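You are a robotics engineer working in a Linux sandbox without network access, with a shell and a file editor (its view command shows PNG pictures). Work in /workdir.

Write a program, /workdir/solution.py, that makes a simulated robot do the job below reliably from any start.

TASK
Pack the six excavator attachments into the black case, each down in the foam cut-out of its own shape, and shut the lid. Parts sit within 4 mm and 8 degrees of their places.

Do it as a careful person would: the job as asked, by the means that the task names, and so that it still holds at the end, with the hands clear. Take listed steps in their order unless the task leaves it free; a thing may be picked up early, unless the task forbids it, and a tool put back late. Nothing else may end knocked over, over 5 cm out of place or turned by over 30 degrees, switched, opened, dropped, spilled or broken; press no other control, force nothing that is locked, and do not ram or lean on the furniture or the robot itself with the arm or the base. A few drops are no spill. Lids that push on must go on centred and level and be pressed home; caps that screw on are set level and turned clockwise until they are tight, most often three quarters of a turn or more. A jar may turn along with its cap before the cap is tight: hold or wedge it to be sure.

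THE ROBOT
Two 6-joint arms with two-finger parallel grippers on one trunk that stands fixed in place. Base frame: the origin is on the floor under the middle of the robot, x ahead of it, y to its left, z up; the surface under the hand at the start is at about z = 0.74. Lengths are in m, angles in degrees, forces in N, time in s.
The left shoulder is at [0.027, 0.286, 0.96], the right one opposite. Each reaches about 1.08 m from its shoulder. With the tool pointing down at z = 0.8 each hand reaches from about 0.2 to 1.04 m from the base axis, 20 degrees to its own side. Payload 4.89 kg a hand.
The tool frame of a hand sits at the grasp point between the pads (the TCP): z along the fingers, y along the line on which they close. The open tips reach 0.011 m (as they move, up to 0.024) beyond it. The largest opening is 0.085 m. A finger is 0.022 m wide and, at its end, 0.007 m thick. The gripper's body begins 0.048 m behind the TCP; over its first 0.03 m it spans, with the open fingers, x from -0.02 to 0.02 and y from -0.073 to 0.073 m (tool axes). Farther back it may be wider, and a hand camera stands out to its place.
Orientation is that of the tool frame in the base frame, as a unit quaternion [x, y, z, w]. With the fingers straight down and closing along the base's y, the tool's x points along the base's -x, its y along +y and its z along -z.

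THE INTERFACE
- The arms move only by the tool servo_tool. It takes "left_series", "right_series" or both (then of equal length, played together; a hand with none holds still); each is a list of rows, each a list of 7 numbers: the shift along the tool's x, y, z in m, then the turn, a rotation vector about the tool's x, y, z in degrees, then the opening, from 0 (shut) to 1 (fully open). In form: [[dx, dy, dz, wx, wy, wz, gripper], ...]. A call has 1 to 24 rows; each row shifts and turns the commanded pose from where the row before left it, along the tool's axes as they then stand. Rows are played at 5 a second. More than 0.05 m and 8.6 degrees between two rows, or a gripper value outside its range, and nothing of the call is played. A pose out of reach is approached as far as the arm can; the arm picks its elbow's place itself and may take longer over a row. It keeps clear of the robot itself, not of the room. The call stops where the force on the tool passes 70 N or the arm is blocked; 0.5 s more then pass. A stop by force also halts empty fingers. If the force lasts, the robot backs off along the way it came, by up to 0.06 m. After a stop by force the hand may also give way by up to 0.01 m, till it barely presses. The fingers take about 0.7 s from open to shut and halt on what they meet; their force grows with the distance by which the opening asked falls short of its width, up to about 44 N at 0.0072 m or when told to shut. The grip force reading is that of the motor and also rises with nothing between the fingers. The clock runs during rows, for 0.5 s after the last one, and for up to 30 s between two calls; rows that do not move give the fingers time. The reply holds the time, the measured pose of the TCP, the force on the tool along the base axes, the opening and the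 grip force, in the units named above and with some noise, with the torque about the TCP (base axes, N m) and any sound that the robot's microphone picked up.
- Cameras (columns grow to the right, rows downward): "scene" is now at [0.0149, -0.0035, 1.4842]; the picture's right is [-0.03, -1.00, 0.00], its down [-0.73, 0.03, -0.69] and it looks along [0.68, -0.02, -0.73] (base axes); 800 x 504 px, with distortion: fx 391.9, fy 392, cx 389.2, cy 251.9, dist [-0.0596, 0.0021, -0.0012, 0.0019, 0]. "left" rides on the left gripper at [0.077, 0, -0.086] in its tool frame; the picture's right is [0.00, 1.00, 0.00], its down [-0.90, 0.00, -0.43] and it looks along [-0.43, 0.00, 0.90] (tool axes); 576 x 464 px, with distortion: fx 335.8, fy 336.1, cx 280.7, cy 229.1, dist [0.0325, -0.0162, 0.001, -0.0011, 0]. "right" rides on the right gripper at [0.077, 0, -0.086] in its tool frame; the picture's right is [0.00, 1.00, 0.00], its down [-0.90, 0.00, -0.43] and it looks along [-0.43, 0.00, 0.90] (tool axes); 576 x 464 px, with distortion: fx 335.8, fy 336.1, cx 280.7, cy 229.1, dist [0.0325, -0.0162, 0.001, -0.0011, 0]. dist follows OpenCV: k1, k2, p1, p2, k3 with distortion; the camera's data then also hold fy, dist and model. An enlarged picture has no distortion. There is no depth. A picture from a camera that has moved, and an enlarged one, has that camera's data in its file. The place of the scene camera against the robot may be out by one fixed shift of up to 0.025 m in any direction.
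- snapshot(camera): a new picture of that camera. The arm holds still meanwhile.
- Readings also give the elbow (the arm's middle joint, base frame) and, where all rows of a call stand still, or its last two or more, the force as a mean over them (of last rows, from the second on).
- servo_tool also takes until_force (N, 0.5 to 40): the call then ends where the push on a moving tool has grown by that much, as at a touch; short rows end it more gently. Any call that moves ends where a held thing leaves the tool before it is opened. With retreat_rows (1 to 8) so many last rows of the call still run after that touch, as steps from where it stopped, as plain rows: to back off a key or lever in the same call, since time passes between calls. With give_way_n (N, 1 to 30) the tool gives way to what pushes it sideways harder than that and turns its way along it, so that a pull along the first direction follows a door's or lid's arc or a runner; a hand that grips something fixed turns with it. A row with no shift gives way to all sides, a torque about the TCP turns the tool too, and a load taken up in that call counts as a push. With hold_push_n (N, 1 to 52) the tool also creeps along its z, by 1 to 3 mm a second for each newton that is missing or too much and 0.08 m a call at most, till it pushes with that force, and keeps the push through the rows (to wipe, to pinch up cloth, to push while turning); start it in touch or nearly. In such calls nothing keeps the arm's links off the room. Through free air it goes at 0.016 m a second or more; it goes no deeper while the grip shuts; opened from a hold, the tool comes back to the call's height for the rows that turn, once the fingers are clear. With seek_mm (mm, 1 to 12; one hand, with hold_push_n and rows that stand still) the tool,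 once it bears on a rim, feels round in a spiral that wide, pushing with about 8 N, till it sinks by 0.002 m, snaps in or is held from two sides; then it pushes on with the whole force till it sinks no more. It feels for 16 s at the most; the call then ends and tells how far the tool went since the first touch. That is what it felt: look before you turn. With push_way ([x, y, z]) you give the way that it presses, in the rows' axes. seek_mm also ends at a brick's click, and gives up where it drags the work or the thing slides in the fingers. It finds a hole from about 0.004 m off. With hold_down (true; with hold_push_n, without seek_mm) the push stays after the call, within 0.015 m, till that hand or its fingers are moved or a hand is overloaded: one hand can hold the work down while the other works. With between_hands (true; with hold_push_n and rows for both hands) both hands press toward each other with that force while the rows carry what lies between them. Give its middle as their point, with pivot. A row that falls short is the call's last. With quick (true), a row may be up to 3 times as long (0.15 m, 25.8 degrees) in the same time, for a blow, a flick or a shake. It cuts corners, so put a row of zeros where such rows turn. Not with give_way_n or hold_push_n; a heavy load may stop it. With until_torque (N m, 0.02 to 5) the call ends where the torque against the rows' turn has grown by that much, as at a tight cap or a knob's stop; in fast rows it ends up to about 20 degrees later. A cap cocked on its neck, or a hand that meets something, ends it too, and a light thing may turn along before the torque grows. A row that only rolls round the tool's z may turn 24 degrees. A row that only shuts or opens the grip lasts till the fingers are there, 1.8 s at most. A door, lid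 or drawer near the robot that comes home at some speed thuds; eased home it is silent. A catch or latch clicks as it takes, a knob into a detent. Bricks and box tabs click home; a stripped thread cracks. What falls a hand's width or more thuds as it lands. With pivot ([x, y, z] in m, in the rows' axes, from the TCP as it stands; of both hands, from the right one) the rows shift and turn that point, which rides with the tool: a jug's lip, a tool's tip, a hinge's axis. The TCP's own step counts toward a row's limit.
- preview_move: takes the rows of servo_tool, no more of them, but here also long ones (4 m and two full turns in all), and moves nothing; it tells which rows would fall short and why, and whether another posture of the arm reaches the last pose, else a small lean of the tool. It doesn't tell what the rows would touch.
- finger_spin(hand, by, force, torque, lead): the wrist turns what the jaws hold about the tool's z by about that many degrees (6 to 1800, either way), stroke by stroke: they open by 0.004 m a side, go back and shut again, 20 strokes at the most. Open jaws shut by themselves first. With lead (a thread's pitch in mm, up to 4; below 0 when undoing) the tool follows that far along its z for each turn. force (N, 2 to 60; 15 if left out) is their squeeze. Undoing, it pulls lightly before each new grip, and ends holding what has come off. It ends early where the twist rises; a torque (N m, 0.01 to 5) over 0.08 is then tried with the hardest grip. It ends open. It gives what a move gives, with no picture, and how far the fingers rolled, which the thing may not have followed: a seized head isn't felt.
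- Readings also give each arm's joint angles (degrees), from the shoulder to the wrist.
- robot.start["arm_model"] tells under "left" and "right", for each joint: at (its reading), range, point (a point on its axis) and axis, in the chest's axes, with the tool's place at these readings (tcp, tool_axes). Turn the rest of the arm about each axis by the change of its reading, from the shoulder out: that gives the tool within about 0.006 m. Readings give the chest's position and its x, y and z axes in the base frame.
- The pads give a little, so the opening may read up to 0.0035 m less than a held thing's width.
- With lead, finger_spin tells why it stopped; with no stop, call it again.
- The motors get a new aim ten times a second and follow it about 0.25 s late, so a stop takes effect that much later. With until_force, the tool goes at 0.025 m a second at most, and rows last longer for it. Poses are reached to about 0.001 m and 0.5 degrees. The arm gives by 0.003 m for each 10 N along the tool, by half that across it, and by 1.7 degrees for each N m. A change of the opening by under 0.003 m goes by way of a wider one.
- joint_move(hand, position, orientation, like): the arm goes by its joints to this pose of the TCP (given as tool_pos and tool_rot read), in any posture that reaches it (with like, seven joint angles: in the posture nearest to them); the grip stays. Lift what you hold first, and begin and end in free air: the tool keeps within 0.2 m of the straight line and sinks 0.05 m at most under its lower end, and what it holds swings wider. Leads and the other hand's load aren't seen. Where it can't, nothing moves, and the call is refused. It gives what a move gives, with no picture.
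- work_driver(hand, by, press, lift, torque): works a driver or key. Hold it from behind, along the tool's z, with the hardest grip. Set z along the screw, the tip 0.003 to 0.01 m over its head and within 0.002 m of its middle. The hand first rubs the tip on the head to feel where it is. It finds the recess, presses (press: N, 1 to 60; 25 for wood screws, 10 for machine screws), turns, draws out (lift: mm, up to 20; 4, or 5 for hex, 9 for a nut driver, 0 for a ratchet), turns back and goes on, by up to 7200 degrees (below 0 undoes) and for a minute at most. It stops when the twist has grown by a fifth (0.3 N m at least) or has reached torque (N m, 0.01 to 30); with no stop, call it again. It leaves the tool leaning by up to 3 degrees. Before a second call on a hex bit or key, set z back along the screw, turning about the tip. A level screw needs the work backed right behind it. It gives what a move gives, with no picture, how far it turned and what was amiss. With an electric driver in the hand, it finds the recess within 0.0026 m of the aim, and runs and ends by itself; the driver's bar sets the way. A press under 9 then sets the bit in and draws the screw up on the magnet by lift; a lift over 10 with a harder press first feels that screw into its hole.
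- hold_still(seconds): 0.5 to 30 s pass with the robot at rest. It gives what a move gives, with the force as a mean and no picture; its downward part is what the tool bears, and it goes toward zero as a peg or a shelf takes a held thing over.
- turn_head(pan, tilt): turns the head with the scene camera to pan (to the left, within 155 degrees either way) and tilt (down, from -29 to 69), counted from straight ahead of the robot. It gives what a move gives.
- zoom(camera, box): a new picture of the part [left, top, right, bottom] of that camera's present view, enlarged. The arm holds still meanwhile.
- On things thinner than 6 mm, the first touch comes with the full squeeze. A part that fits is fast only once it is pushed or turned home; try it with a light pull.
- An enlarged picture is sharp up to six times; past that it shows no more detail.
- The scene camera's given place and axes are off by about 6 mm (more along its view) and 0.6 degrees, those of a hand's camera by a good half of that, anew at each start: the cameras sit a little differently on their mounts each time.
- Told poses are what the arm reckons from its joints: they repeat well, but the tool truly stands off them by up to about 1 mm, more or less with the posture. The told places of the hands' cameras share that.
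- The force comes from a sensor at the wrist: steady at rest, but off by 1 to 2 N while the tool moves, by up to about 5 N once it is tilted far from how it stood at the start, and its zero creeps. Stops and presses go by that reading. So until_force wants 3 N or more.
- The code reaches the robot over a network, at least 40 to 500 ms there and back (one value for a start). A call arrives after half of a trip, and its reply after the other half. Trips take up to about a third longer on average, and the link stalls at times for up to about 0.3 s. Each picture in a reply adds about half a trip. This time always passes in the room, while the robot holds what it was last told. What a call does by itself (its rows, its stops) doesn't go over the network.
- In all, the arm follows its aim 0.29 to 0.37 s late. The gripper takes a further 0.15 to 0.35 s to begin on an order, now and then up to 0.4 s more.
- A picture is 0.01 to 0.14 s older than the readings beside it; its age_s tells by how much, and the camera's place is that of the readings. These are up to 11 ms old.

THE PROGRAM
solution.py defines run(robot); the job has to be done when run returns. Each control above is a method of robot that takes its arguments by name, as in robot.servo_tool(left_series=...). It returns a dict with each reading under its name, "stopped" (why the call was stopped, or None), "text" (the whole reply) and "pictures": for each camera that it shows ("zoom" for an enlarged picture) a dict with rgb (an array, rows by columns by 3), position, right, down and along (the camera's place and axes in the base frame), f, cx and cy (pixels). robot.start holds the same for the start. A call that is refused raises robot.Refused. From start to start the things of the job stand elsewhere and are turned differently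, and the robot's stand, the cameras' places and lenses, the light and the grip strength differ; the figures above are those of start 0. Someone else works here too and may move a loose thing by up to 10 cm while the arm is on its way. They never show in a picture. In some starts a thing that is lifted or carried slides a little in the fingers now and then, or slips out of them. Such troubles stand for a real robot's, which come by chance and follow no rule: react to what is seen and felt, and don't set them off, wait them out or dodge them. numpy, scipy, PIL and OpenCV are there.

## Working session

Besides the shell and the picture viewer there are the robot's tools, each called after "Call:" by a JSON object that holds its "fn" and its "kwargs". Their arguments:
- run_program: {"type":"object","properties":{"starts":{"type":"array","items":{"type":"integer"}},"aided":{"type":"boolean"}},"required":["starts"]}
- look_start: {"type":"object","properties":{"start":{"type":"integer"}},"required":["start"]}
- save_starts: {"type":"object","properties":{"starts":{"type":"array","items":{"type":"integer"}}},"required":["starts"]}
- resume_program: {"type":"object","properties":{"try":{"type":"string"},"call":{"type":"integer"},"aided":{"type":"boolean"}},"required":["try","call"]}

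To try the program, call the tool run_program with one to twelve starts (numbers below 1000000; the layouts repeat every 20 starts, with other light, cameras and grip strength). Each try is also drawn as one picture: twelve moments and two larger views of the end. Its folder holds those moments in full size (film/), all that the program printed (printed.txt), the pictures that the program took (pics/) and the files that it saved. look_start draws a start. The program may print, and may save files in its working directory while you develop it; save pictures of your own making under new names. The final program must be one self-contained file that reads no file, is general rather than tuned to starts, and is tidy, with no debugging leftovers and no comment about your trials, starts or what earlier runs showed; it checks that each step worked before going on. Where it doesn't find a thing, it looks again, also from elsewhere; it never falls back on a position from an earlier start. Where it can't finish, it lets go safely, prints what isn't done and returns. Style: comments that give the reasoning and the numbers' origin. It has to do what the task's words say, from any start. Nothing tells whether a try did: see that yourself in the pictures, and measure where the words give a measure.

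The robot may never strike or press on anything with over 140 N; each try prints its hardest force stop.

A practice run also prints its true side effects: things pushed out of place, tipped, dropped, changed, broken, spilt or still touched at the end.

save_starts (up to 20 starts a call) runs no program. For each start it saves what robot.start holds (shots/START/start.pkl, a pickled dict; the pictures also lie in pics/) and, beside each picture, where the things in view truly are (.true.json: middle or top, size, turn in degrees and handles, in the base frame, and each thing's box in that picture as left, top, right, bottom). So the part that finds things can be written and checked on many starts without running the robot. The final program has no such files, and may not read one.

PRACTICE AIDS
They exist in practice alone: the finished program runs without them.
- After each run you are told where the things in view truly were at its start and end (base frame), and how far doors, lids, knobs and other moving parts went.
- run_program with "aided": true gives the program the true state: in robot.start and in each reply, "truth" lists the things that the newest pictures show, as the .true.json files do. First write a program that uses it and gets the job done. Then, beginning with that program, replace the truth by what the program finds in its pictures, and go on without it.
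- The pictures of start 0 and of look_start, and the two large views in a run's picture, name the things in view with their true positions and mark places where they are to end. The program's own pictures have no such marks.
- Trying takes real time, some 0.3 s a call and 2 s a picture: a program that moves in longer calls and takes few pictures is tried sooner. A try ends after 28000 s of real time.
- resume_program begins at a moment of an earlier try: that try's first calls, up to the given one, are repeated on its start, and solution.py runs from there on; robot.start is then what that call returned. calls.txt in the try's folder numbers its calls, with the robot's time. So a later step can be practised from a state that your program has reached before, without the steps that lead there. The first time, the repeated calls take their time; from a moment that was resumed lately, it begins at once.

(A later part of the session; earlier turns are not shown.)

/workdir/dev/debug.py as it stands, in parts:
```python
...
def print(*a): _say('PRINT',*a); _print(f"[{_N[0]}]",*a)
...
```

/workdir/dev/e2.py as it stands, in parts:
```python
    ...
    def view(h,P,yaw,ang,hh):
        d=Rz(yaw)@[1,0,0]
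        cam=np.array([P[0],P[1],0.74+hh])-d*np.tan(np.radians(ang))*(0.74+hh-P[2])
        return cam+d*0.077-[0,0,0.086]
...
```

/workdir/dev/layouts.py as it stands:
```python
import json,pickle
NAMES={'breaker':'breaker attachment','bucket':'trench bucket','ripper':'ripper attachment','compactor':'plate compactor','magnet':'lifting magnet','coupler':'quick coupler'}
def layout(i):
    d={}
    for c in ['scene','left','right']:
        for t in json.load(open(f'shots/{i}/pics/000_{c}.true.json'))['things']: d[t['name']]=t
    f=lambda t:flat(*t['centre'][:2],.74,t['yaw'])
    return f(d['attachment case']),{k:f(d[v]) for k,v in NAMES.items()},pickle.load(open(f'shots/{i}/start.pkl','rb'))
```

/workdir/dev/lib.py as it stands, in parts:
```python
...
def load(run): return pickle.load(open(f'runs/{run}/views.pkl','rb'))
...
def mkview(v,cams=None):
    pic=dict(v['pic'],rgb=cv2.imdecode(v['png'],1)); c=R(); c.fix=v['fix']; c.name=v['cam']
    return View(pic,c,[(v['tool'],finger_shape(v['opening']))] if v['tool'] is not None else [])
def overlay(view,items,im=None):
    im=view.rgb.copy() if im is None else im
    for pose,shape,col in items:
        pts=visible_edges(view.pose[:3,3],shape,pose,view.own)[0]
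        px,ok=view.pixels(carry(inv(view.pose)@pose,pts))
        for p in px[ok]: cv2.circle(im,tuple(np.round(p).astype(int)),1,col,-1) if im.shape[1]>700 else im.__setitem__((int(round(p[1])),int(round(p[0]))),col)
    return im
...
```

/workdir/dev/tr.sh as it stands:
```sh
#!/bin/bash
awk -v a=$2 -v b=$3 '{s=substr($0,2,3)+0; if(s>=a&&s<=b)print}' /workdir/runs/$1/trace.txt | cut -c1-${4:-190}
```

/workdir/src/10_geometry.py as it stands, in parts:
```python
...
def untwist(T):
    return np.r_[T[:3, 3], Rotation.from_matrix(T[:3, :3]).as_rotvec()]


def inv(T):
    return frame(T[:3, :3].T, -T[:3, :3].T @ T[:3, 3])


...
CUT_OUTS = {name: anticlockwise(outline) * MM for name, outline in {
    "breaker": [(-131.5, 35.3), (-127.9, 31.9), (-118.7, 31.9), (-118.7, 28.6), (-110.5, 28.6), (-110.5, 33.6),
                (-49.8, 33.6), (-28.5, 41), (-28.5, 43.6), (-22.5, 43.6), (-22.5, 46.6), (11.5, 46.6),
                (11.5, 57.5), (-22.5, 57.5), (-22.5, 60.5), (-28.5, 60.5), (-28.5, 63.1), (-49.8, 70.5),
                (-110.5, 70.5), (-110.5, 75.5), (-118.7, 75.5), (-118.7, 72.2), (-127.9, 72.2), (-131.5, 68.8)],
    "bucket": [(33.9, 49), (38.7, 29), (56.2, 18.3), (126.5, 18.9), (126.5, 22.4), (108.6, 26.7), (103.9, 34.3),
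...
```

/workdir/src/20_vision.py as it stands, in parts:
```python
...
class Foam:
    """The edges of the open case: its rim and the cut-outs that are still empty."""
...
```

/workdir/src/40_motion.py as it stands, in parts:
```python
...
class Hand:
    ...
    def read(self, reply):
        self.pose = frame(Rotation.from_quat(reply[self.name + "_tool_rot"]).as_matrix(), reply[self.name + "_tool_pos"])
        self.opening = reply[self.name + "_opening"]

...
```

View /workdir/runs/010_start0/film.png

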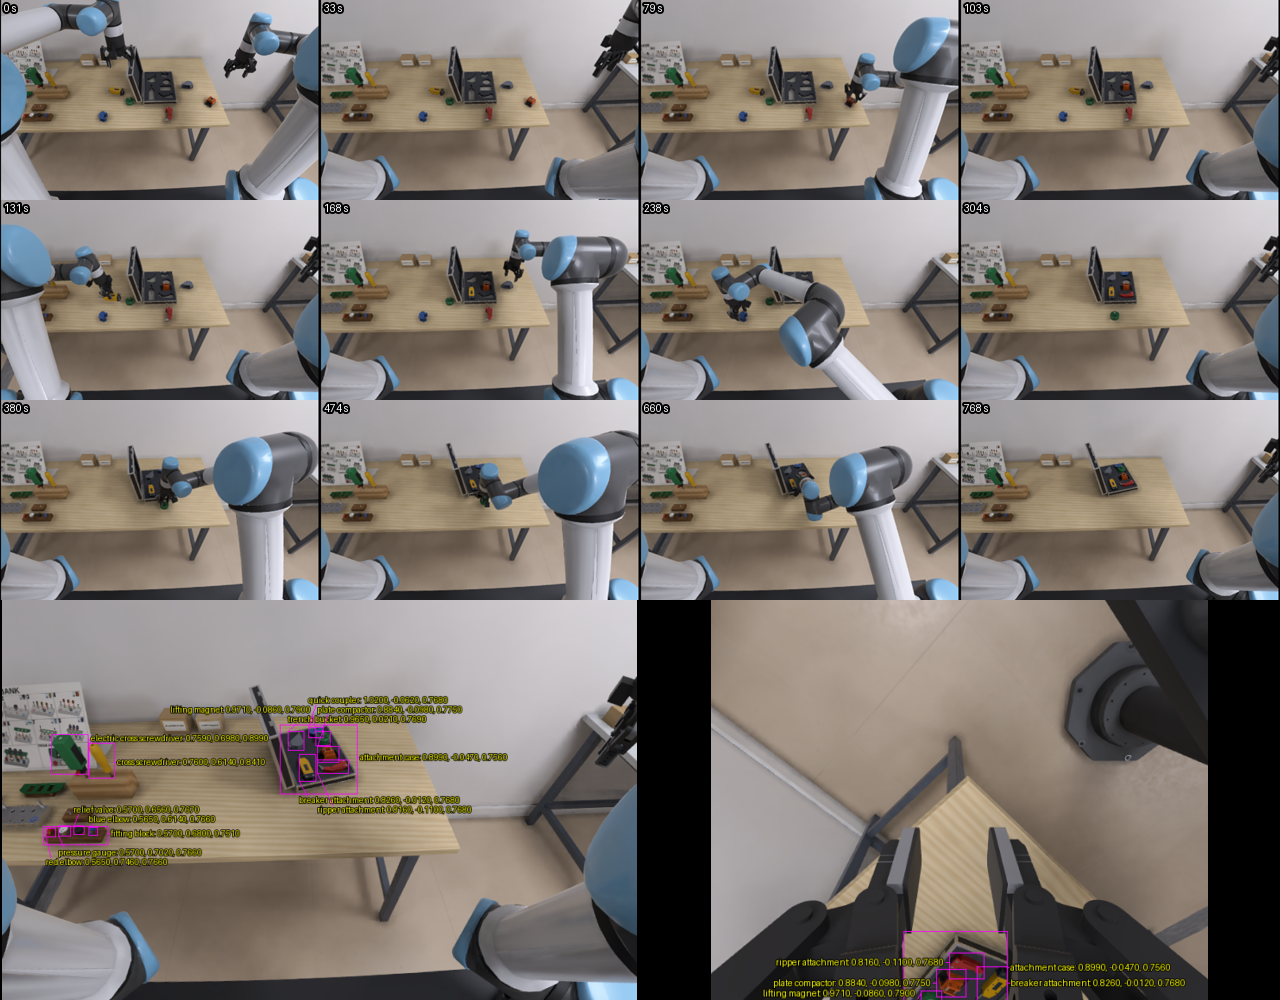

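```bash
cd /workdir && cat dev/mont.py && cat > tmp/v.py <<'EOF'
exec(open('dev/lib.py').read())
d=load('010_start0'); ims=[]
for i in (39,40):
    v=d['views'][i]; view=mkview(v)
    fs=[f for f in v['fits'] if f[0]=='foam']; print([(round(f[3],2),f[4],np.round(untwist(inv(v['case'])@f[2])[:2]*1000).tolist()) for f in fs][:26])
    foam=Foam(n for n in CUT_OUTS if n not in v['packed'])
    ims.append(overlay(view,[(v['case'],foam,(0,255,255))])); print(view.rgb.shape)
cv2.imwrite('tmp/v.png',np.hstack(ims)[...,::-1])
EOF
python3 tmp/v.py
```

```text
import cv2,numpy as np
def mont(ims,cols,path,labels=None,size=None):
    ims=[np.ascontiguousarray(i) for i in ims]
    if size: ims=[cv2.resize(i,size,interpolation=cv2.INTER_AREA) for i in ims]
    H=max(i.shape[0] for i in ims); W=max(i.shape[1] for i in ims)
    rows=(len(ims)+cols-1)//cols
    out=np.zeros((rows*H,cols*W,3),np.uint8)
    for k,i in enumerate(ims):
        r,c=divmod(k,cols); out[r*H:r*H+i.shape[0],c*W:c*W+i.shape[1]]=i
        if labels is not None: cv2.putText(out,str(labels[k]),(c*W+4,r*H+18),0,0.6,(255,0,255),2)
    cv2.imwrite(path,out[:,:,::-1])
[(np.float64(0.69), 127, [1.0, -0.0]), (np.float64(0.22), 150, [-6.0, -7.0]), (np.float64(0.23), 145, [-6.0, -6.0]), (np.float64(0.61), 137, [-7.0, 0.0]), (np.float64(0.58), 128, [-6.0, 7.0]), (np.float64(0.58), 127, [-6.0, 7.0]), (np.float64(0.23), 146, [-6.0, -7.0]), (np.float64(0.23), 144, [-5.0, -6.0]), (np.float64(0.58), 136, [-6.0, -0.0]), (np.float64(0.59), 128, [-5.0, 7.0]), (np.float64(0.59), 128, [-6.0, 7.0]), (np.float64(0.22), 142, [1.0, -7.0]), (np.float64(0.18), 146, [-1.0, -6.0]), (np.float64(0.69), 127, [1.0, -0.0]), (np.float64(0.67), 119, [2.0, 7.0]), (np.float64(0.67), 118, [2.0, 7.0]), (np.float64(0.22), 141, [1.0, -6.0]), (np.float64(0.22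), 140, [2.0, -6.0]), (np.float64(0.59), 125, [3.0, 0.0]), (np.float64(0.66), 117, [3.0, 7.0]), (np.float64(0.66), 117, [3.0, 7.0]), (np.float64(0.2), 120, [8.0, -7.0]), (np.float64(0.2), 118, [8.0, -6.0]), (np.float64(0.75), 94, [8.0, 0.0]), (np.float64(0.64), 103, [8.0, 7.0]), (np.float64(0.63), 107, [8.0, 7.0])]
(461, 576, 3)
[(np.float64(0.63), 108, [0.0, 0.0]), (np.float64(0.17), 136, [-7.0, -7.0]), (np.float64(0.15), 129, [-9.0, -5.0]), (np.float64(0.73), 126, [-7.0, 0.0]), (np.float64(0.59), 121, [-7.0, 7.0]), (np.float64(0.59), 121, [-7.0, 7.0]), (np.float64(0.13), 136, [-4.0, -7.0]), (np.float64(0.6), 127, [-5.0, 0.0]), (np.float64(0.63), 120, [-4.0, 0.0]), (np.float64(0.62), 118, [-4.0, 7.0]), (np.float64(0.62), 118, [-4.0, 7.0]), (np.float64(0.14), 133, [-1.0, -7.0]), (np.float64(0.14), 130, [-0.0, -6.0]), (np.float64(0.63), 108, [0.0, 0.0]), (np.float64(0.6), 112, [-1.0, 7.0]), (np.float64(0.57), 114, [-1.0, 7.0]), (np.float64(0.16), 109, [3.0, -7.0]), (np.float64(0.17), 107, [4.0, -6.0]), (np.float64(0.92), 72, [4.0, 0.0]), (np.float64(0.72), 87, [4.0, 7.0]), (np.float64(0.72), 87, [4.0, 7.0]), (np.float64(0.17), 99, [8.0, -7.0]), (np.float64(0.16), 96, [8.0, -6.0]), (np.float64(0.92), 72, [8.0, 0.0]), (np.float64(0.83), 76, [8.0, 7.0]), (np.float64(0.83), 76, [8.0, 7.0])]
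(461, 576, 3)
```

View /workdir/tmp/v.png

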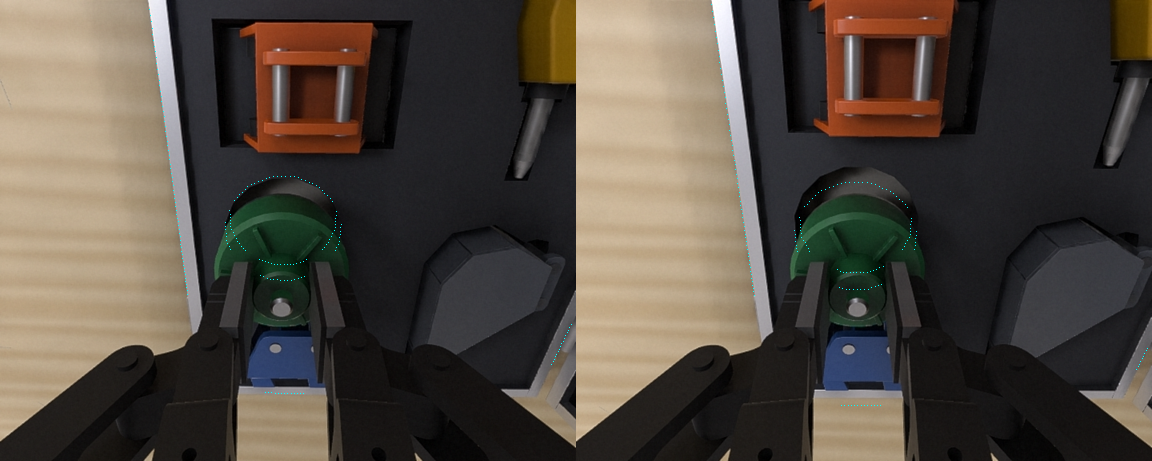

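```bash
cd /workdir && dev/tr.sh 010_start1 47 60 200; echo; dev/tr.sh 010_start19 70 82 200; echo; dev/tr.sh 010_start1 225 269 200
```

```text
[ 47  121.4]    servo right 4 uf None pos [0.8609, -0.1511, 0.8346] F [0.3, 0.6, -0.2] op 0.0626 0.1  
[ 48  123.3]    servo right 3 uf None pos [0.9096, -0.1601, 0.8349] F [0.0, 0.3, -0.3] op 0.0626 0.1  
[ 49  127.1]    servo right 14 uf None pos [0.8107, -0.3836, 0.8388] F [0.1, 0.6, -0.6] op 0.0626 0.0  
[ 50  127.1] view 14 right
[ 50  127.1]   AGAIN bucket ('(793.7 -383.6 739.8 yaw 120.7 tilt 0.2)', 0, [794.0, -383.0, 757.0]) ([0.795, -0.383, 0.757], 121.0, 0, None)
[ 50  127.1] CHOOSE bucket ('right', 1, 3.7, '(810.0 -391.3 783.7 yaw -107.0 tilt 10.2)', '(806.3 -37.4 796.0 yaw -155.5 tilt 10.0)', False)
[ 51  130.0]    servo right 2 uf None pos [0.8123, -0.3813, 0.8379] F [-0.6, 0.1, -1.0] op 0.0626 0.2  
[ 52  133.4]    servo right 3 uf 6 pos [0.8101, -0.3898, 0.7904] F [-0.4, 1.0, 1.2] op 0.0626 0.6 stopped in row 3 (right hand): the force on the tool changed by as much as  
[ 53  134.9]    servo right 3 uf None pos [0.8128, -0.3819, 0.8372] F [-0.5, 0.4, -0.4] op 0.0626 0.0  
[ 53  134.9] PRINT Setback: the bucket could not be gripped
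[ 53  134.9] CHOOSE bucket ('right', 1, 4.9, '(810.0 -391.3 783.7 yaw -107.0 tilt 10.2)', '(806.3 -37.4 796.0 yaw -155.5 tilt 10.0)', False)
[ 54  136.5]    servo right 2 uf None pos [0.8129, -0.3821, 0.8372] F [0.3, 0.2, -0.6] op 0.0626 0.1  
[ 55  136.5] view 15 right
[ 55  136.5]   sight 15 bucket (828.7 -450.0 740.2 yaw 118.3 tilt 0.2) 1.42/0.86 ([0.83, -0.449, 0.757], 118.0, 0, None)
[ 55  136.5]   AGAIN bucket ('(828.7 -450.0 740.2 yaw 118.3 tilt 0.2)', 0, [829.0, -449.0, 757.0]) ([0.83, -0.449, 0.757], 118.0, 0, None)
[ 55  136.5] CHOOSE bucket ('right', 1, 6.6, '(844.4 -458.4 784.2 yaw -109.5 tilt 10.1)', '(806.3 -37.4 796.0 yaw -155.5 tilt 10.0)', False)
[ 56  139.8]    servo right 3 uf None pos [0.847, -0.4498, 0.837] F [-0.2, 0.8, -0.4] op 0.0626 0.0  
[ 57  139.8] view 16 right
[ 57  139.8]   AGAIN bucket ('(829.3 -449.4 739.7 yaw 118.3 tilt 0.3)', 0, [829.0, -449.0, 757.0]) ([0.83, -0.449, 0.757], 118.0, 0, None)
[ 57  139.8] CHOOSE bucket ('right', 1, 4.6, '(844.9 -457.9 783.7 yaw -109.5 tilt 9.9)', '(806.3 -37.4 796.0 yaw -155.5 tilt 10.0)', False)
[ 58  142.0]    servo right 2 uf None pos [0.8475, -0.4488, 0.8386] F [0.1, 0.1, -0.7] op 0.0626 0.0  
[ 59  145.4]    servo right 3 uf 6 pos [0.8448, -0.4577, 0.7846] F [0.0, 0.5, -0.3] op 0.0626 0.1  
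[ 60  145.4] view 17 right
[ 60  145.4]   fit take bucket sup 0.88 n 520 (829.0 -449.5 740.1 yaw 118.3 tilt 0.1) moved [0.1 0.3 0.4 0.4 -0.1 0.0]

[ 70  167.3]    servo right 14 uf None pos [0.6637, -0.2679, 0.8355] F [-0.5, 0.0, 0.0] op 0.0728 0.1  
[ 71  167.3] view 19 right
[ 71  167.3]   AGAIN bucket ('(661.9 -251.2 739.9 yaw 85.1 tilt 0.1)', 0, [662.0, -251.0, 757.0]) ([0.66, -0.251, 0.757], 85.0, 0, None)
[ 71  167.3] CHOOSE bucket ('right', 0, -0.6, '(660.8 -266.6 778.9 yaw -94.9 tilt 0.1)', '(688.2 64.6 791.2 yaw -164.1 tilt 0.0)', False)
[ 72  170.2]    servo right 2 uf None pos [0.6606, -0.2671, 0.8334] F [-0.2, 0.2, -0.2] op 0.0728 0.1  
[ 73  173.5]    servo right 3 uf 6 pos [0.6608, -0.2669, 0.7789] F [-0.4, 0.5, 0.0] op 0.0728 0.0  
[ 74  173.5] view 20 right
[ 74  173.5]   fit take bucket sup 0.00 n 438 (661.9 -251.2 739.9 yaw 85.1 tilt 0.1) moved [0.0 0.0 0.0 0.0 0.0 0.0]
[ 75  175.4]    servo right 3 uf None pos [0.6607, -0.267, 0.8335] F [-0.3, -0.2, -0.3] op 0.0728 0.0  
[ 75  175.4] PRINT Setback: the bucket could not be gripped
[ 75  175.4] CHOOSE bucket ('right', 0, 0.6, '(660.8 -266.6 778.9 yaw -94.9 tilt 0.1)', '(688.2 64.6 791.2 yaw -164.1 tilt 0.0)', False)
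[ 76  176.9]    servo right 2 uf None pos [0.6607, -0.267, 0.8334] F [-0.1, 0.0, -0.4] op 0.0728 0.1  
[ 77  176.9] view 21 right
[ 77  176.9]   sight 21 bucket (732.7 -314.2 740.1 yaw 69.3 tilt 0.3) 1.29/0.72 ([0.731, -0.314, 0.757], 69.0, 0, None)
[ 77  176.9]   AGAIN bucket ('(732.7 -314.2 740.1 yaw 69.3 tilt 0.3)', 0, [733.0, -314.0, 757.0]) ([0.731, -0.314, 0.757], 69.0, 0, None)
[ 77  176.9] CHOOSE bucket ('right', 0, 2.2, '(727.3 -328.6 779.1 yaw -110.7 tilt 0.3)', '(688.2 64.6 791.2 yaw -164.1 tilt 0.0)', False)
[ 78  180.2]    servo right 4 uf None pos [0.7267, -0.3292, 0.8337] F [-0.7, 0.3, 0.0] op 0.0728 0.1  
[ 79  180.2] view 22 right
[ 79  180.2]   AGAIN bucket ('(732.6 -314.4 739.7 yaw 69.4 tilt 0.1)', 0, [733.0, -314.0, 757.0]) ([0.731, -0.314, 0.757], 69.0, 0, None)
[ 79  180.2] CHOOSE bucket ('right', 0, 0.2, '(727.4 -328.9 778.7 yaw -110.6 tilt 0.1)', '(688.2 64.6 791.2 yaw -164.1 tilt 0.0)', False)
[ 80  182.2]    servo right 2 uf None pos [0.7267, -0.3302, 0.8338] F [-0.6, 0.4, 0.2] op 0.0728 0.0  
[ 81  185.5]    servo right 3 uf 6 pos [0.7273, -0.3285, 0.7786] F [-0.2, 0.2, 0.0] op 0.0728 0.1  
[ 82  185.5] view 23 right
[ 82  185.5]   fit take bucket sup 0.82 n 434 (732.6 -314.2 740.0 yaw 69.4 tilt 0.5) moved [0.2 0.0 0.3 0.0 0.3 -0.0]

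[225  531.5]    servo right 5 uf None pos [0.5246, -0.1124, 0.8366] F [-0.4, -0.6, 0.4] op 0.0479 0.0  
[226  531.5] view 55 right
[226  531.5]   sight 55 breaker (571.6 -76.5 739.8 yaw 31.2 tilt 0.0) 1.48/0.94 ([0.572, -0.077, 0.756], 31.0, 0, None)
[226  531.5]   AGAIN breaker ('(571.6 -76.5 739.8 yaw 31.2 tilt 0.0)', 0, [572.0, -77.0, 756.0]) ([0.572, -0.077, 0.756], 31.0, 0, None)
[226  531.5] CHOOSE breaker ('right', 2, 6.7, '(540.7 -95.3 784.4 yaw -148.8 tilt 20.0)', '(744.7 -186.8 796.7 yaw -107.8 tilt 20.0)', False)
[227  534.6]    servo right 2 uf None pos [0.5243, -0.1056, 0.8368] F [-0.3, -0.6, -0.4] op 0.0479 0.1  
[228  537.9]    servo right 3 uf 6 pos [0.5404, -0.0958, 0.7851] F [-0.4, -0.8, 0.1] op 0.0479 0.1  
[229  537.9] view 56 right
[229  537.9]   fit take breaker sup 0.95 n 826 (571.7 -76.5 739.9 yaw 31.1 tilt 0.1) moved [0.1 -0.0 0.1 0.1 -0.0 -0.1]
[230  540.9]    servo right 4 uf None pos [0.5405, -0.0959, 0.7852] F [0.0, -1.3, 0.8] op 0.034 38.8  
[231  542.7]    servo right 4 uf None pos [0.5402, -0.0957, 0.8052] F [-0.2, -0.3, -4.3] op 0.034 38.4  
[232  546.6]    servo right 7 uf None pos [0.5896, -0.2407, 0.8056] F [0.2, 0.9, -2.7] op 0.034 39.0  
[233  548.3]    servo right 4 uf None pos [0.59, -0.3194, 0.8045] F [0.4, 0.7, -2.5] op 0.034 39.4  
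[234  550.2]    servo right 4 uf None pos [0.5901, -0.3196, 0.8034] F [-0.1, -0.2, -3.0] op 0.034 38.9  
[235  552.0]    servo right 4 uf None pos [0.6699, -0.3196, 0.8316] F [-0.4, -0.5, -3.2] op 0.034 39.3  
[236  553.9]    servo right 5 uf None pos [0.7497, -0.2396, 0.8315] F [0.2, 0.3, -2.7] op 0.034 38.8  
[237  555.5]    servo right 3 uf None pos [0.7444, -0.1866, 0.8254] F [0.1, 0.2, -2.9] op 0.034 38.9  
[238  555.5] view 57 right
[238  555.5]   hold change [-0.4 1.1 0.4 -0.2 -0.3 0.3] n 1 sup 0.85
[238  555.5]   follow [0.1 -0.1 -0.3 0.1 0.0 -0.0] n 1 sup 0.72
[239  557.6]    servo right 2 uf None pos [0.7459, -0.1873, 0.8176] F [0.2, 0.4, -2.8] op 0.034 39.3  
[240  557.6] view 58 right
[240  557.6]   hold change [-0.1 0.2 -0.3 0.1 -0.1 0.0] n 1 sup 0.86
[240  557.6]   follow [0.2 -0.0 0.0 0.0 0.0 0.0] n 26 sup 0.67
[241  560.9]    servo right 2 uf None pos [0.7459, -0.1873, 0.8176] F [0.4, 0.5, -2.9] op 0.034 38.9  
[242  565.6]    servo right 16 uf 5 pos [0.7466, -0.1873, 0.7973] F [0.3, 0.3, -1.1] op 0.034 38.6 stopped in row 16 (right hand): the force on the tool changed by as much as 
[242  565.6] INSERTED breaker tool z 797.3 nominal 796.7
[243  567.9]    servo right 4 uf None pos [0.7466, -0.1873, 0.7974] F [0.4, 0.4, 1.2] op 0.0425 0.0  
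[244  569.7]    servo right 4 uf None pos [0.7464, -0.1874, 0.8374] F [0.5, 0.3, 1.0] op 0.0425 0.1  
[245  569.7] view 59 right
[245  569.7]   follow [0.0 0.0 -3.8 0.2 -0.0 0.0] n 26 sup 0.83
[245  569.7]   fit seated breaker sup 0.91 n 678 (756.5 -152.3 753.0 yaw 72.3 tilt 0.3) moved [-1.5 -2.3 4.6 0.1 0.1 -0.1]
[245  569.7] SEATED breaker False ([0.758, -0.152, 0.768], 73.0, 0, None) goal (754.8 -150.1 752.1 yaw 72.3 tilt 0.0)
[245  569.7] PRINT Setback: the breaker is not down in its cut-out
[246  573.5]    servo right 5 uf None pos [0.8217, -0.2129, 1.0069] F [0.6, 0.7, 0.4] op 0.0425 0.1  
[247  573.5] view 60 right
[247  573.5]   fit seated compactor sup 0.70 n 688 (858.8 -154.0 754.4 yaw 162.4 tilt 1.3) moved [-2.1 -0.1 -1.3 -1.2 -0.5 0.6]
[247  573.5] SEATED compactor True ([0.861, -0.151, 0.775], -17.0, 0, None) goal (856.8 -154.0 752.1 yaw 161.9 tilt 0.0)
[247  573.5]   fit seated breaker sup 0.41 n 712 (755.1 -153.8 755.4 yaw 71.8 tilt 2.3) moved [0.8 -0.4 -0.9 -0.9 -0.7 -0.0]
[247  573.5] SEATED breaker False ([0.758, -0.152, 0.768], 73.0, 0, None) goal (754.3 -155.0 752.1 yaw 71.9 tilt 0.0)
[247  573.5]   fit seated bucket sup 0.79 n 395 (801.0 -21.5 752.4 yaw 71.9 tilt 0.4) moved [1.3 -0.1 2.3 0.9 -2.3 0.0]
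[247  573.5] SEATED bucket True ([0.802, -0.02, 0.769], 72.0, 0, None) goal (800.4 -23.3 752.1 yaw 71.9 tilt 0.0)
[247  573.5]   fit seated ripper sup 0.83 n 613 (832.1 -215.2 754.6 yaw 161.2 tilt 1.2) moved [-1.9 -1.8 -3.9 -1.3 -0.4 -0.7]
[247  573.5] SEATED ripper False ([0.834, -0.214, 0.768], 162.0, 0, None) goal (829.7 -216.8 752.1 yaw 161.9 tilt 0.0)
[247  573.5]   fit seated coupler sup 0.87 n 239 (902.6 -18.2 752.4 yaw 162.4 tilt 0.4) moved [0.4 -1.7 2.9 -2.1 -0.7 0.6]
[247  573.5] SEATED coupler False ([0.904, -0.016, 0.768], 162.0, 0, None) goal (902.5 -20.5 752.1 yaw 161.9 tilt 0.0)
[247  573.5]   fit seated magnet sup 0.83 n 258 (889.2 -91.1 753.4 yaw 71.4 tilt 0.5) moved [2.3 -1.4 0.6 0.6 -2.0 -0.5]
[247  573.5] SEATED magnet True ([0.891, -0.089, 0.774], -161.0, 0, None) goal (887.1 -93.4 752.1 yaw 71.9 tilt 0.0)
[248  579.4]    servo right 18 uf None pos [0.7898, -0.0904, 1.0257] F [0.1, 0.4, 0.0] op 0.0425 0.1  
[249  579.4] view 61 right
[249  579.4]   fit seated compactor sup 0.48 n 721 (858.1 -146.2 741.8 yaw 163.9 tilt 4.3) moved [1.1 -1.3 -0.9 -2.9 -2.2 1.6]
[249  579.4] SEATED compactor False ([0.861, -0.151, 0.775], -17.0, 0, None) goal (858.5 -147.7 752.1 yaw 162.2 tilt 0.0)
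[249  579.4]   fit seated breaker sup 0.53 n 754 (758.3 -150.0 744.8 yaw 72.7 tilt 2.8) moved [-0.0 -2.0 0.1 -0.5 -3.0 0.5]
[249  579.4] SEATED breaker False ([0.758, -0.152, 0.768], 73.0, 0, None) goal (756.1 -149.4 752.1 yaw 72.2 tilt 0.0)
[249  579.4]   fit seated bucket sup 0.58 n 437 (803.2 -17.3 748.2 yaw 71.6 tilt 0.8) moved [0.5 -1.4 4.1 -0.5 -0.7 -0.6]
[249  579.4] SEATED bucket False ([0.802, -0.02, 0.769], 72.0, 0, None) goal (801.4 -17.4 752.1 yaw 72.2 tilt 0.0)
[249  579.4]   fit seated ripper sup 0.36 n 393 (831.3 -210.9 742.5 yaw 161.3 tilt 3.7) moved [0.6 0.4 -0.6 -1.7 -2.3 -0.9]
[249  579.4] SEATED ripper False ([0.834, -0.214, 0.768], 162.0, 0, None) goal (831.8 -210.7 752.1 yaw 162.2 tilt 0.0)
[249  579.4]   fit seated coupler sup 0.57 n 301 (904.3 -13.7 744.4 yaw 161.1 tilt 4.1) moved [-0.5 -0.4 2.3 -3.1 3.9 -1.0]
[249  579.4] SEATED coupler True ([0.904, -0.016, 0.768], 162.0, 0, None) goal (903.4 -14.0 752.1 yaw 162.2 tilt 0.0)
[249  579.4]   fit seated magnet sup 0.46 n 258 (887.8 -87.6 742.9 yaw 72.0 tilt 2.6) moved [-0.9 0.7 0.6 0.2 -2.4 -0.2]
[249  579.4] SEATED magnet False ([0.891, -0.089, 0.774], -161.0, 0, None) goal (888.5 -87.0 752.1 yaw 72.2 tilt 0.0)
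[250  585.0]    servo right 16 uf None pos [0.8556, -0.0913, 1.0257] F [-0.8, 0.7, 0.0] op 0.0425 0.2  
[251  585.0] view 62 right
[251  585.0]   fit seated compactor sup 0.81 n 773 (859.9 -151.4 752.7 yaw 162.6 tilt 0.2) moved [-1.6 -0.1 0.1 0.3 0.0 0.4]
[251  585.0] SEATED compactor True ([0.861, -0.151, 0.775], -17.0, 0, None) goal (858.4 -151.0 752.1 yaw 162.2 tilt 0.0)
[251  585.0]   fit seated breaker sup 0.85 n 685 (756.9 -151.9 752.3 yaw 72.2 tilt 0.6) moved [0.9 -0.7 -0.1 -0.5 0.1 -0.1]
[251  585.0] SEATED breaker True ([0.758, -0.152, 0.768], 73.0, 0, None) goal (755.9 -152.6 752.1 yaw 72.2 tilt 0.0)
[251  585.0]   fit seated bucket sup 0.84 n 373 (801.3 -21.0 753.1 yaw 71.8 tilt 0.4) moved [-0.3 -0.3 0.5 0.5 0.2 -0.5]
[251  585.0] SEATED bucket True ([0.802, -0.02, 0.769], 72.0, 0, None) goal (801.2 -20.6 752.1 yaw 72.2 tilt 0.0)
[251  585.0]   fit seated ripper sup 0.84 n 677 (832.6 -213.3 752.6 yaw 161.2 tilt 1.6) moved [-0.8 -0.9 0.1 -1.5 0.1 -1.1]
[251  585.0] SEATED ripper True ([0.834, -0.214, 0.768], 162.0, 0, None) goal (831.7 -213.9 752.1 yaw 162.2 tilt 0.0)
[251  585.0]   fit seated coupler sup 1.00 n 291 (903.1 -16.9 754.6 yaw 162.3 tilt 0.8) moved [0.2 -0.3 1.7 -0.1 -0.8 0.1]
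[251  585.0] SEATED coupler True ([0.904, -0.016, 0.768], 162.0, 0, None) goal (903.2 -17.2 752.1 yaw 162.2 tilt 0.0)
[251  585.0]   fit seated magnet sup 0.97 n 257 (889.4 -89.5 753.0 yaw 72.5 tilt 1.4) moved [1.0 -0.8 0.2 1.4 0.5 0.3]
[251  585.0] SEATED magnet True ([0.891, -0.089, 0.774], -161.0, 0, None) goal (888.3 -90.2 752.1 yaw 72.2 tilt 0.0)
[252  590.2]    servo right 4 uf None pos [0.8557, -0.0914, 1.0256] F [-0.5, 0.7, -0.3] op 0.0853 0.1  
[253  593.0]    servo right 6 uf None pos [0.6701, -0.1609, 1.017] F [0.3, 0.7, -0.3] op 0.0853 0.1  
[254  594.5]    servo right 3 uf None pos [0.59, -0.16, 1.0171] F [0.4, 0.3, -1.0] op 0.0853 0.0  
[255  600.2]    servo right 24 uf None pos [0.5901, -0.1605, 1.0176] F [-1.5, -1.2, -3.0] op 0.0853 0.1  
[256  602.7]    servo right 7 uf None pos [0.59, -0.1605, 1.0175] F [-0.9, -1.8, -1.8] op 0.0853 0.2  
[257  604.0]    servo right 2 uf None pos [0.5983, -0.1904, 0.997] F [-1.5, -1.5, -1.7] op 0.0853 0.1  
[258  605.4]    servo right 2 uf None pos [0.5979, -0.1901, 0.967] F [-1.5, -2.1, -1.3] op 0.0853 0.1  
[259  608.4]    servo right 3 uf 6 pos [0.6334, -0.1761, 0.9426] F [-1.5, -2.0, -1.4] op 0.0853 0.1  
[260  616.7]    servo right 24 uf 20 pos [0.7946, -0.2318, 0.9044] F [0.2, -1.1, -0.6] op 0.0775 0.3  
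[261  623.5]    servo right 24 uf 20 pos [0.8388, -0.2593, 0.8185] F [0.2, -1.6, 3.2] op 0.0673 0.5  ['heard: thud']
[262  629.1]    servo right 23 uf 20 pos [0.835, -0.2753, 0.8142] F [0.6, 0.8, 1.2] op 0.0656 0.0  
[263  631.4]    servo right 4 uf None pos [0.8351, -0.2753, 0.8143] F [0.1, 0.3, 1.4] op 0.0853 0.1  
[264  633.0]    servo right 3 uf None pos [0.8223, -0.308, 0.8494] F [0.2, 0.2, 1.5] op 0.0853 0.1  
[265  634.8]    servo right 3 uf None pos [0.8306, -0.2397, 0.8993] F [0.9, 0.2, 1.4] op 0.0853 0.1  
[266  640.6]    servo right 24 uf None pos [0.8368, -0.133, 0.9522] F [0.1, 0.3, -0.6] op 0.0853 0.1  
[267  642.4]    servo right 4 uf None pos [0.8377, -0.1201, 0.9587] F [0.0, 0.7, -0.7] op 0.0853 0.1  
[268  642.4] view 63 right
[269  647.8]    servo right 15 uf None pos [0.4199, -0.5602, 1.1484] F [0.4, 0.8, -0.4] op 0.0853 0.0  
[269  647.8] PRINT All six parts are packed and the lid is shut.
```

```bash
cd /workdir && for n in 108 150 188 216; do dev/tr.sh 010_start1 $((n-7)) $n 220 | grep -v -e view -e sight -e AGAIN; echo; done; dev/tr.sh 010_start16 47 54 220 | grep -v -e view -e sight -e AGAIN
```

```text
[101  234.5] CHOOSE coupler ('left', 0, 9.6, '(682.4 163.0 781.9 yaw 151.1 tilt 15.3)', '(613.9 -42.4 783.1 yaw -156.1 tilt 15.0)', True)
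[102  240.9]    servo left 2 uf None pos [0.6699, 0.171, 0.835] F [-0.8, -0.3, 0.6] op 0.0643 0.0  
[103  244.3]    servo left 3 uf 6 pos [0.6828, 0.164, 0.7815] F [-0.6, -0.1, 0.1] op 0.0643 0.0  
[104  244.3]   fit take coupler sup 0.85 n 494 (688.4 159.4 739.1 yaw 82.2 tilt 0.3) moved [-0.0 -0.2 0.3 0.6 -0.1 0.0]
[105  247.2]    servo left 4 uf None pos [0.6828, 0.1639, 0.7818] F [-0.5, -0.3, 0.4] op 0.05 38.7  
[106  248.9]    servo left 4 uf None pos [0.6823, 0.1638, 0.8014] F [-0.8, -0.6, -1.2] op 0.05 38.2  
[107  252.3]    servo left 5 uf None pos [0.5906, 0.1608, 0.802] F [-0.7, -0.4, 0.9] op 0.0 28.3 stopped in row 5 (left hand): the held thing left the tool; the commanded p 
[108  253.9]    servo left 3 uf None pos [0.5902, 0.1611, 0.8421] F [-1.3, -0.4, -0.1] op 0.0 28.3  
[108  253.9] PRINT Setback: the coupler slipped out

[143  330.9] CHOOSE magnet ('right', 0, 1.8, '(611.0 55.5 792.9 yaw -176.0 tilt 14.9)', '(886.0 -91.8 805.2 yaw -137.8 tilt 15.0)', False)
[144  334.1]    servo right 2 uf None pos [0.5971, 0.0543, 0.8468] F [-0.2, -0.2, -1.0] op 0.0364 0.1  
[145  337.4]    servo right 3 uf 6 pos [0.6114, 0.055, 0.7939] F [-0.6, -0.3, -0.5] op 0.0364 0.1  
[146  337.4]   fit take magnet sup 0.82 n 329 (614.3 55.9 739.9 yaw 4.1 tilt 0.4) moved [0.1 0.2 0.1 0.1 -0.6 0.1]
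[147  340.1]    servo right 4 uf None pos [0.6114, 0.0551, 0.794] F [-0.7, 0.3, -0.5] op 0.0218 39.4  
[148  341.9]    servo right 4 uf None pos [0.6111, 0.0549, 0.8133] F [-0.6, -0.2, -3.8] op 0.0218 38.9  
[149  345.7]    servo right 9 uf None pos [0.5536, -0.0668, 0.8143] F [-0.5, 0.3, -1.4] op 0.0 31.8 stopped in row 7 (right hand): the held thing left the tool; the commanded  
[150  347.3]    servo right 3 uf None pos [0.5535, -0.0668, 0.8546] F [-0.5, -0.5, -1.5] op 0.0 31.1  
[150  347.3] PRINT Setback: the magnet slipped out

[181  419.6]    servo left 18 uf None pos [0.8542, 0.1785, 0.8348] F [-1.2, -1.4, 0.8] op 0.0476 0.1  
[182  419.6] CHOOSE breaker ('left', 0, 14.2, '(853.9 183.5 782.7 yaw -138.9 tilt 0.5)', '(568.7 -11.3 782.2 yaw 45.0 tilt 0.0)', True)
[183  425.5]    servo left 2 uf None pos [0.8549, 0.1844, 0.8376] F [-0.6, -0.7, 0.6] op 0.0476 0.1  
[184  428.9]    servo left 3 uf 6 pos [0.8544, 0.1839, 0.7828] F [-1.0, -0.4, 0.3] op 0.0476 0.1  
[185  428.9]   fit take breaker sup 0.84 n 767 (842.3 173.1 740.0 yaw -139.0 tilt 0.4) moved [-0.5 -0.1 -0.5 -0.2 0.5 -0.1]
[186  431.9]    servo left 4 uf None pos [0.8545, 0.1838, 0.7831] F [-0.3, -0.8, 0.3] op 0.034 38.8  
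[187  433.6]    servo left 4 uf None pos [0.8546, 0.1838, 0.8032] F [-1.4, 0.0, -0.3] op 0.0 31.5  
[188  434.6]    servo left 3 uf None pos [0.8548, 0.1843, 0.8024] F [-0.5, 0.1, 0.4] op 0.0 31.6 stopped in row 1 (left hand): the held thing left the tool; the commanded p 
[188  434.6] PRINT Setback: the breaker slipped out

[209  495.8] CHOOSE breaker ('right', 0, 7.0, '(563.4 -15.4 784.8 yaw -135.5 tilt 25.1)', '(749.9 -171.9 796.9 yaw -107.8 tilt 25.0)', False)
[210  498.3]    servo right 2 uf None pos [0.5472, -0.0322, 0.8347] F [0.1, -0.3, 0.1] op 0.0483 0.1  
[211  501.7]    servo right 3 uf 6 pos [0.564, -0.0155, 0.7843] F [-0.5, -0.4, 0.5] op 0.0483 0.0  
[212  501.7]   fit take breaker sup 0.93 n 804 (578.6 -0.6 740.4 yaw 44.4 tilt 0.1) moved [-0.0 0.0 0.3 0.1 -0.0 -0.0]
[213  504.6]    servo right 4 uf None pos [0.5641, -0.0157, 0.7844] F [-0.5, -0.3, 0.2] op 0.034 39.0  
[214  506.3]    servo right 4 uf None pos [0.5642, -0.0156, 0.8045] F [-0.2, -0.7, -3.7] op 0.034 38.7  
[215  510.6]    servo right 9 uf None pos [0.5188, -0.2065, 0.8282] F [0.3, -0.6, 0.7] op 0.0 31.7 stopped in row 9 (right hand): the held thing left the tool; the commanded  
[216  512.2]    servo right 3 uf None pos [0.5188, -0.2053, 0.8682] F [0.1, 0.2, 0.6] op 0.0 31.3  
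[216  512.2] PRINT Setback: the breaker slipped out

[ 47  108.2]    servo left 2 uf None pos [0.9297, 0.1364, 0.8359] F [0.4, 0.9, 1.3] op 0.0471 0.0  
[ 48  111.4]    servo left 3 uf 6 pos [0.9304, 0.1286, 0.7811] F [0.4, 0.4, 1.0] op 0.0471 0.1  
[ 49  111.4]   fit take breaker sup 0.83 n 676 (933.1 125.7 740.2 yaw 37.1 tilt 0.0) moved [-0.2 -0.2 0.6 -0.5 0.2 0.1]
[ 50  113.6]    servo left 4 uf None pos [0.9304, 0.1283, 0.7815] F [0.7, 0.2, 1.5] op 0.0352 38.1  
[ 51  115.1]    servo left 4 uf None pos [0.9306, 0.1286, 0.8013] F [0.6, 0.5, -2.8] op 0.0352 38.2  
[ 52  118.7]    servo left 3 uf None pos [0.9103, 0.159, 0.8013] F [0.8, -0.2, -2.0] op 0.0352 37.4  
[ 53  122.7]    servo left 24 uf None pos [0.8717, 0.1977, 0.8154] F [-0.3, 0.1, 0.2] op 0.0 27.6 stopped in row 17 (left hand): the held thing left the tool; the commanded  
[ 54  124.0]    servo left 3 uf None pos [0.8717, 0.1977, 0.8553] F [-0.2, -0.3, 0.0] op 0.0 27.8  
[ 54  124.0] PRINT Setback: the breaker slipped out
```

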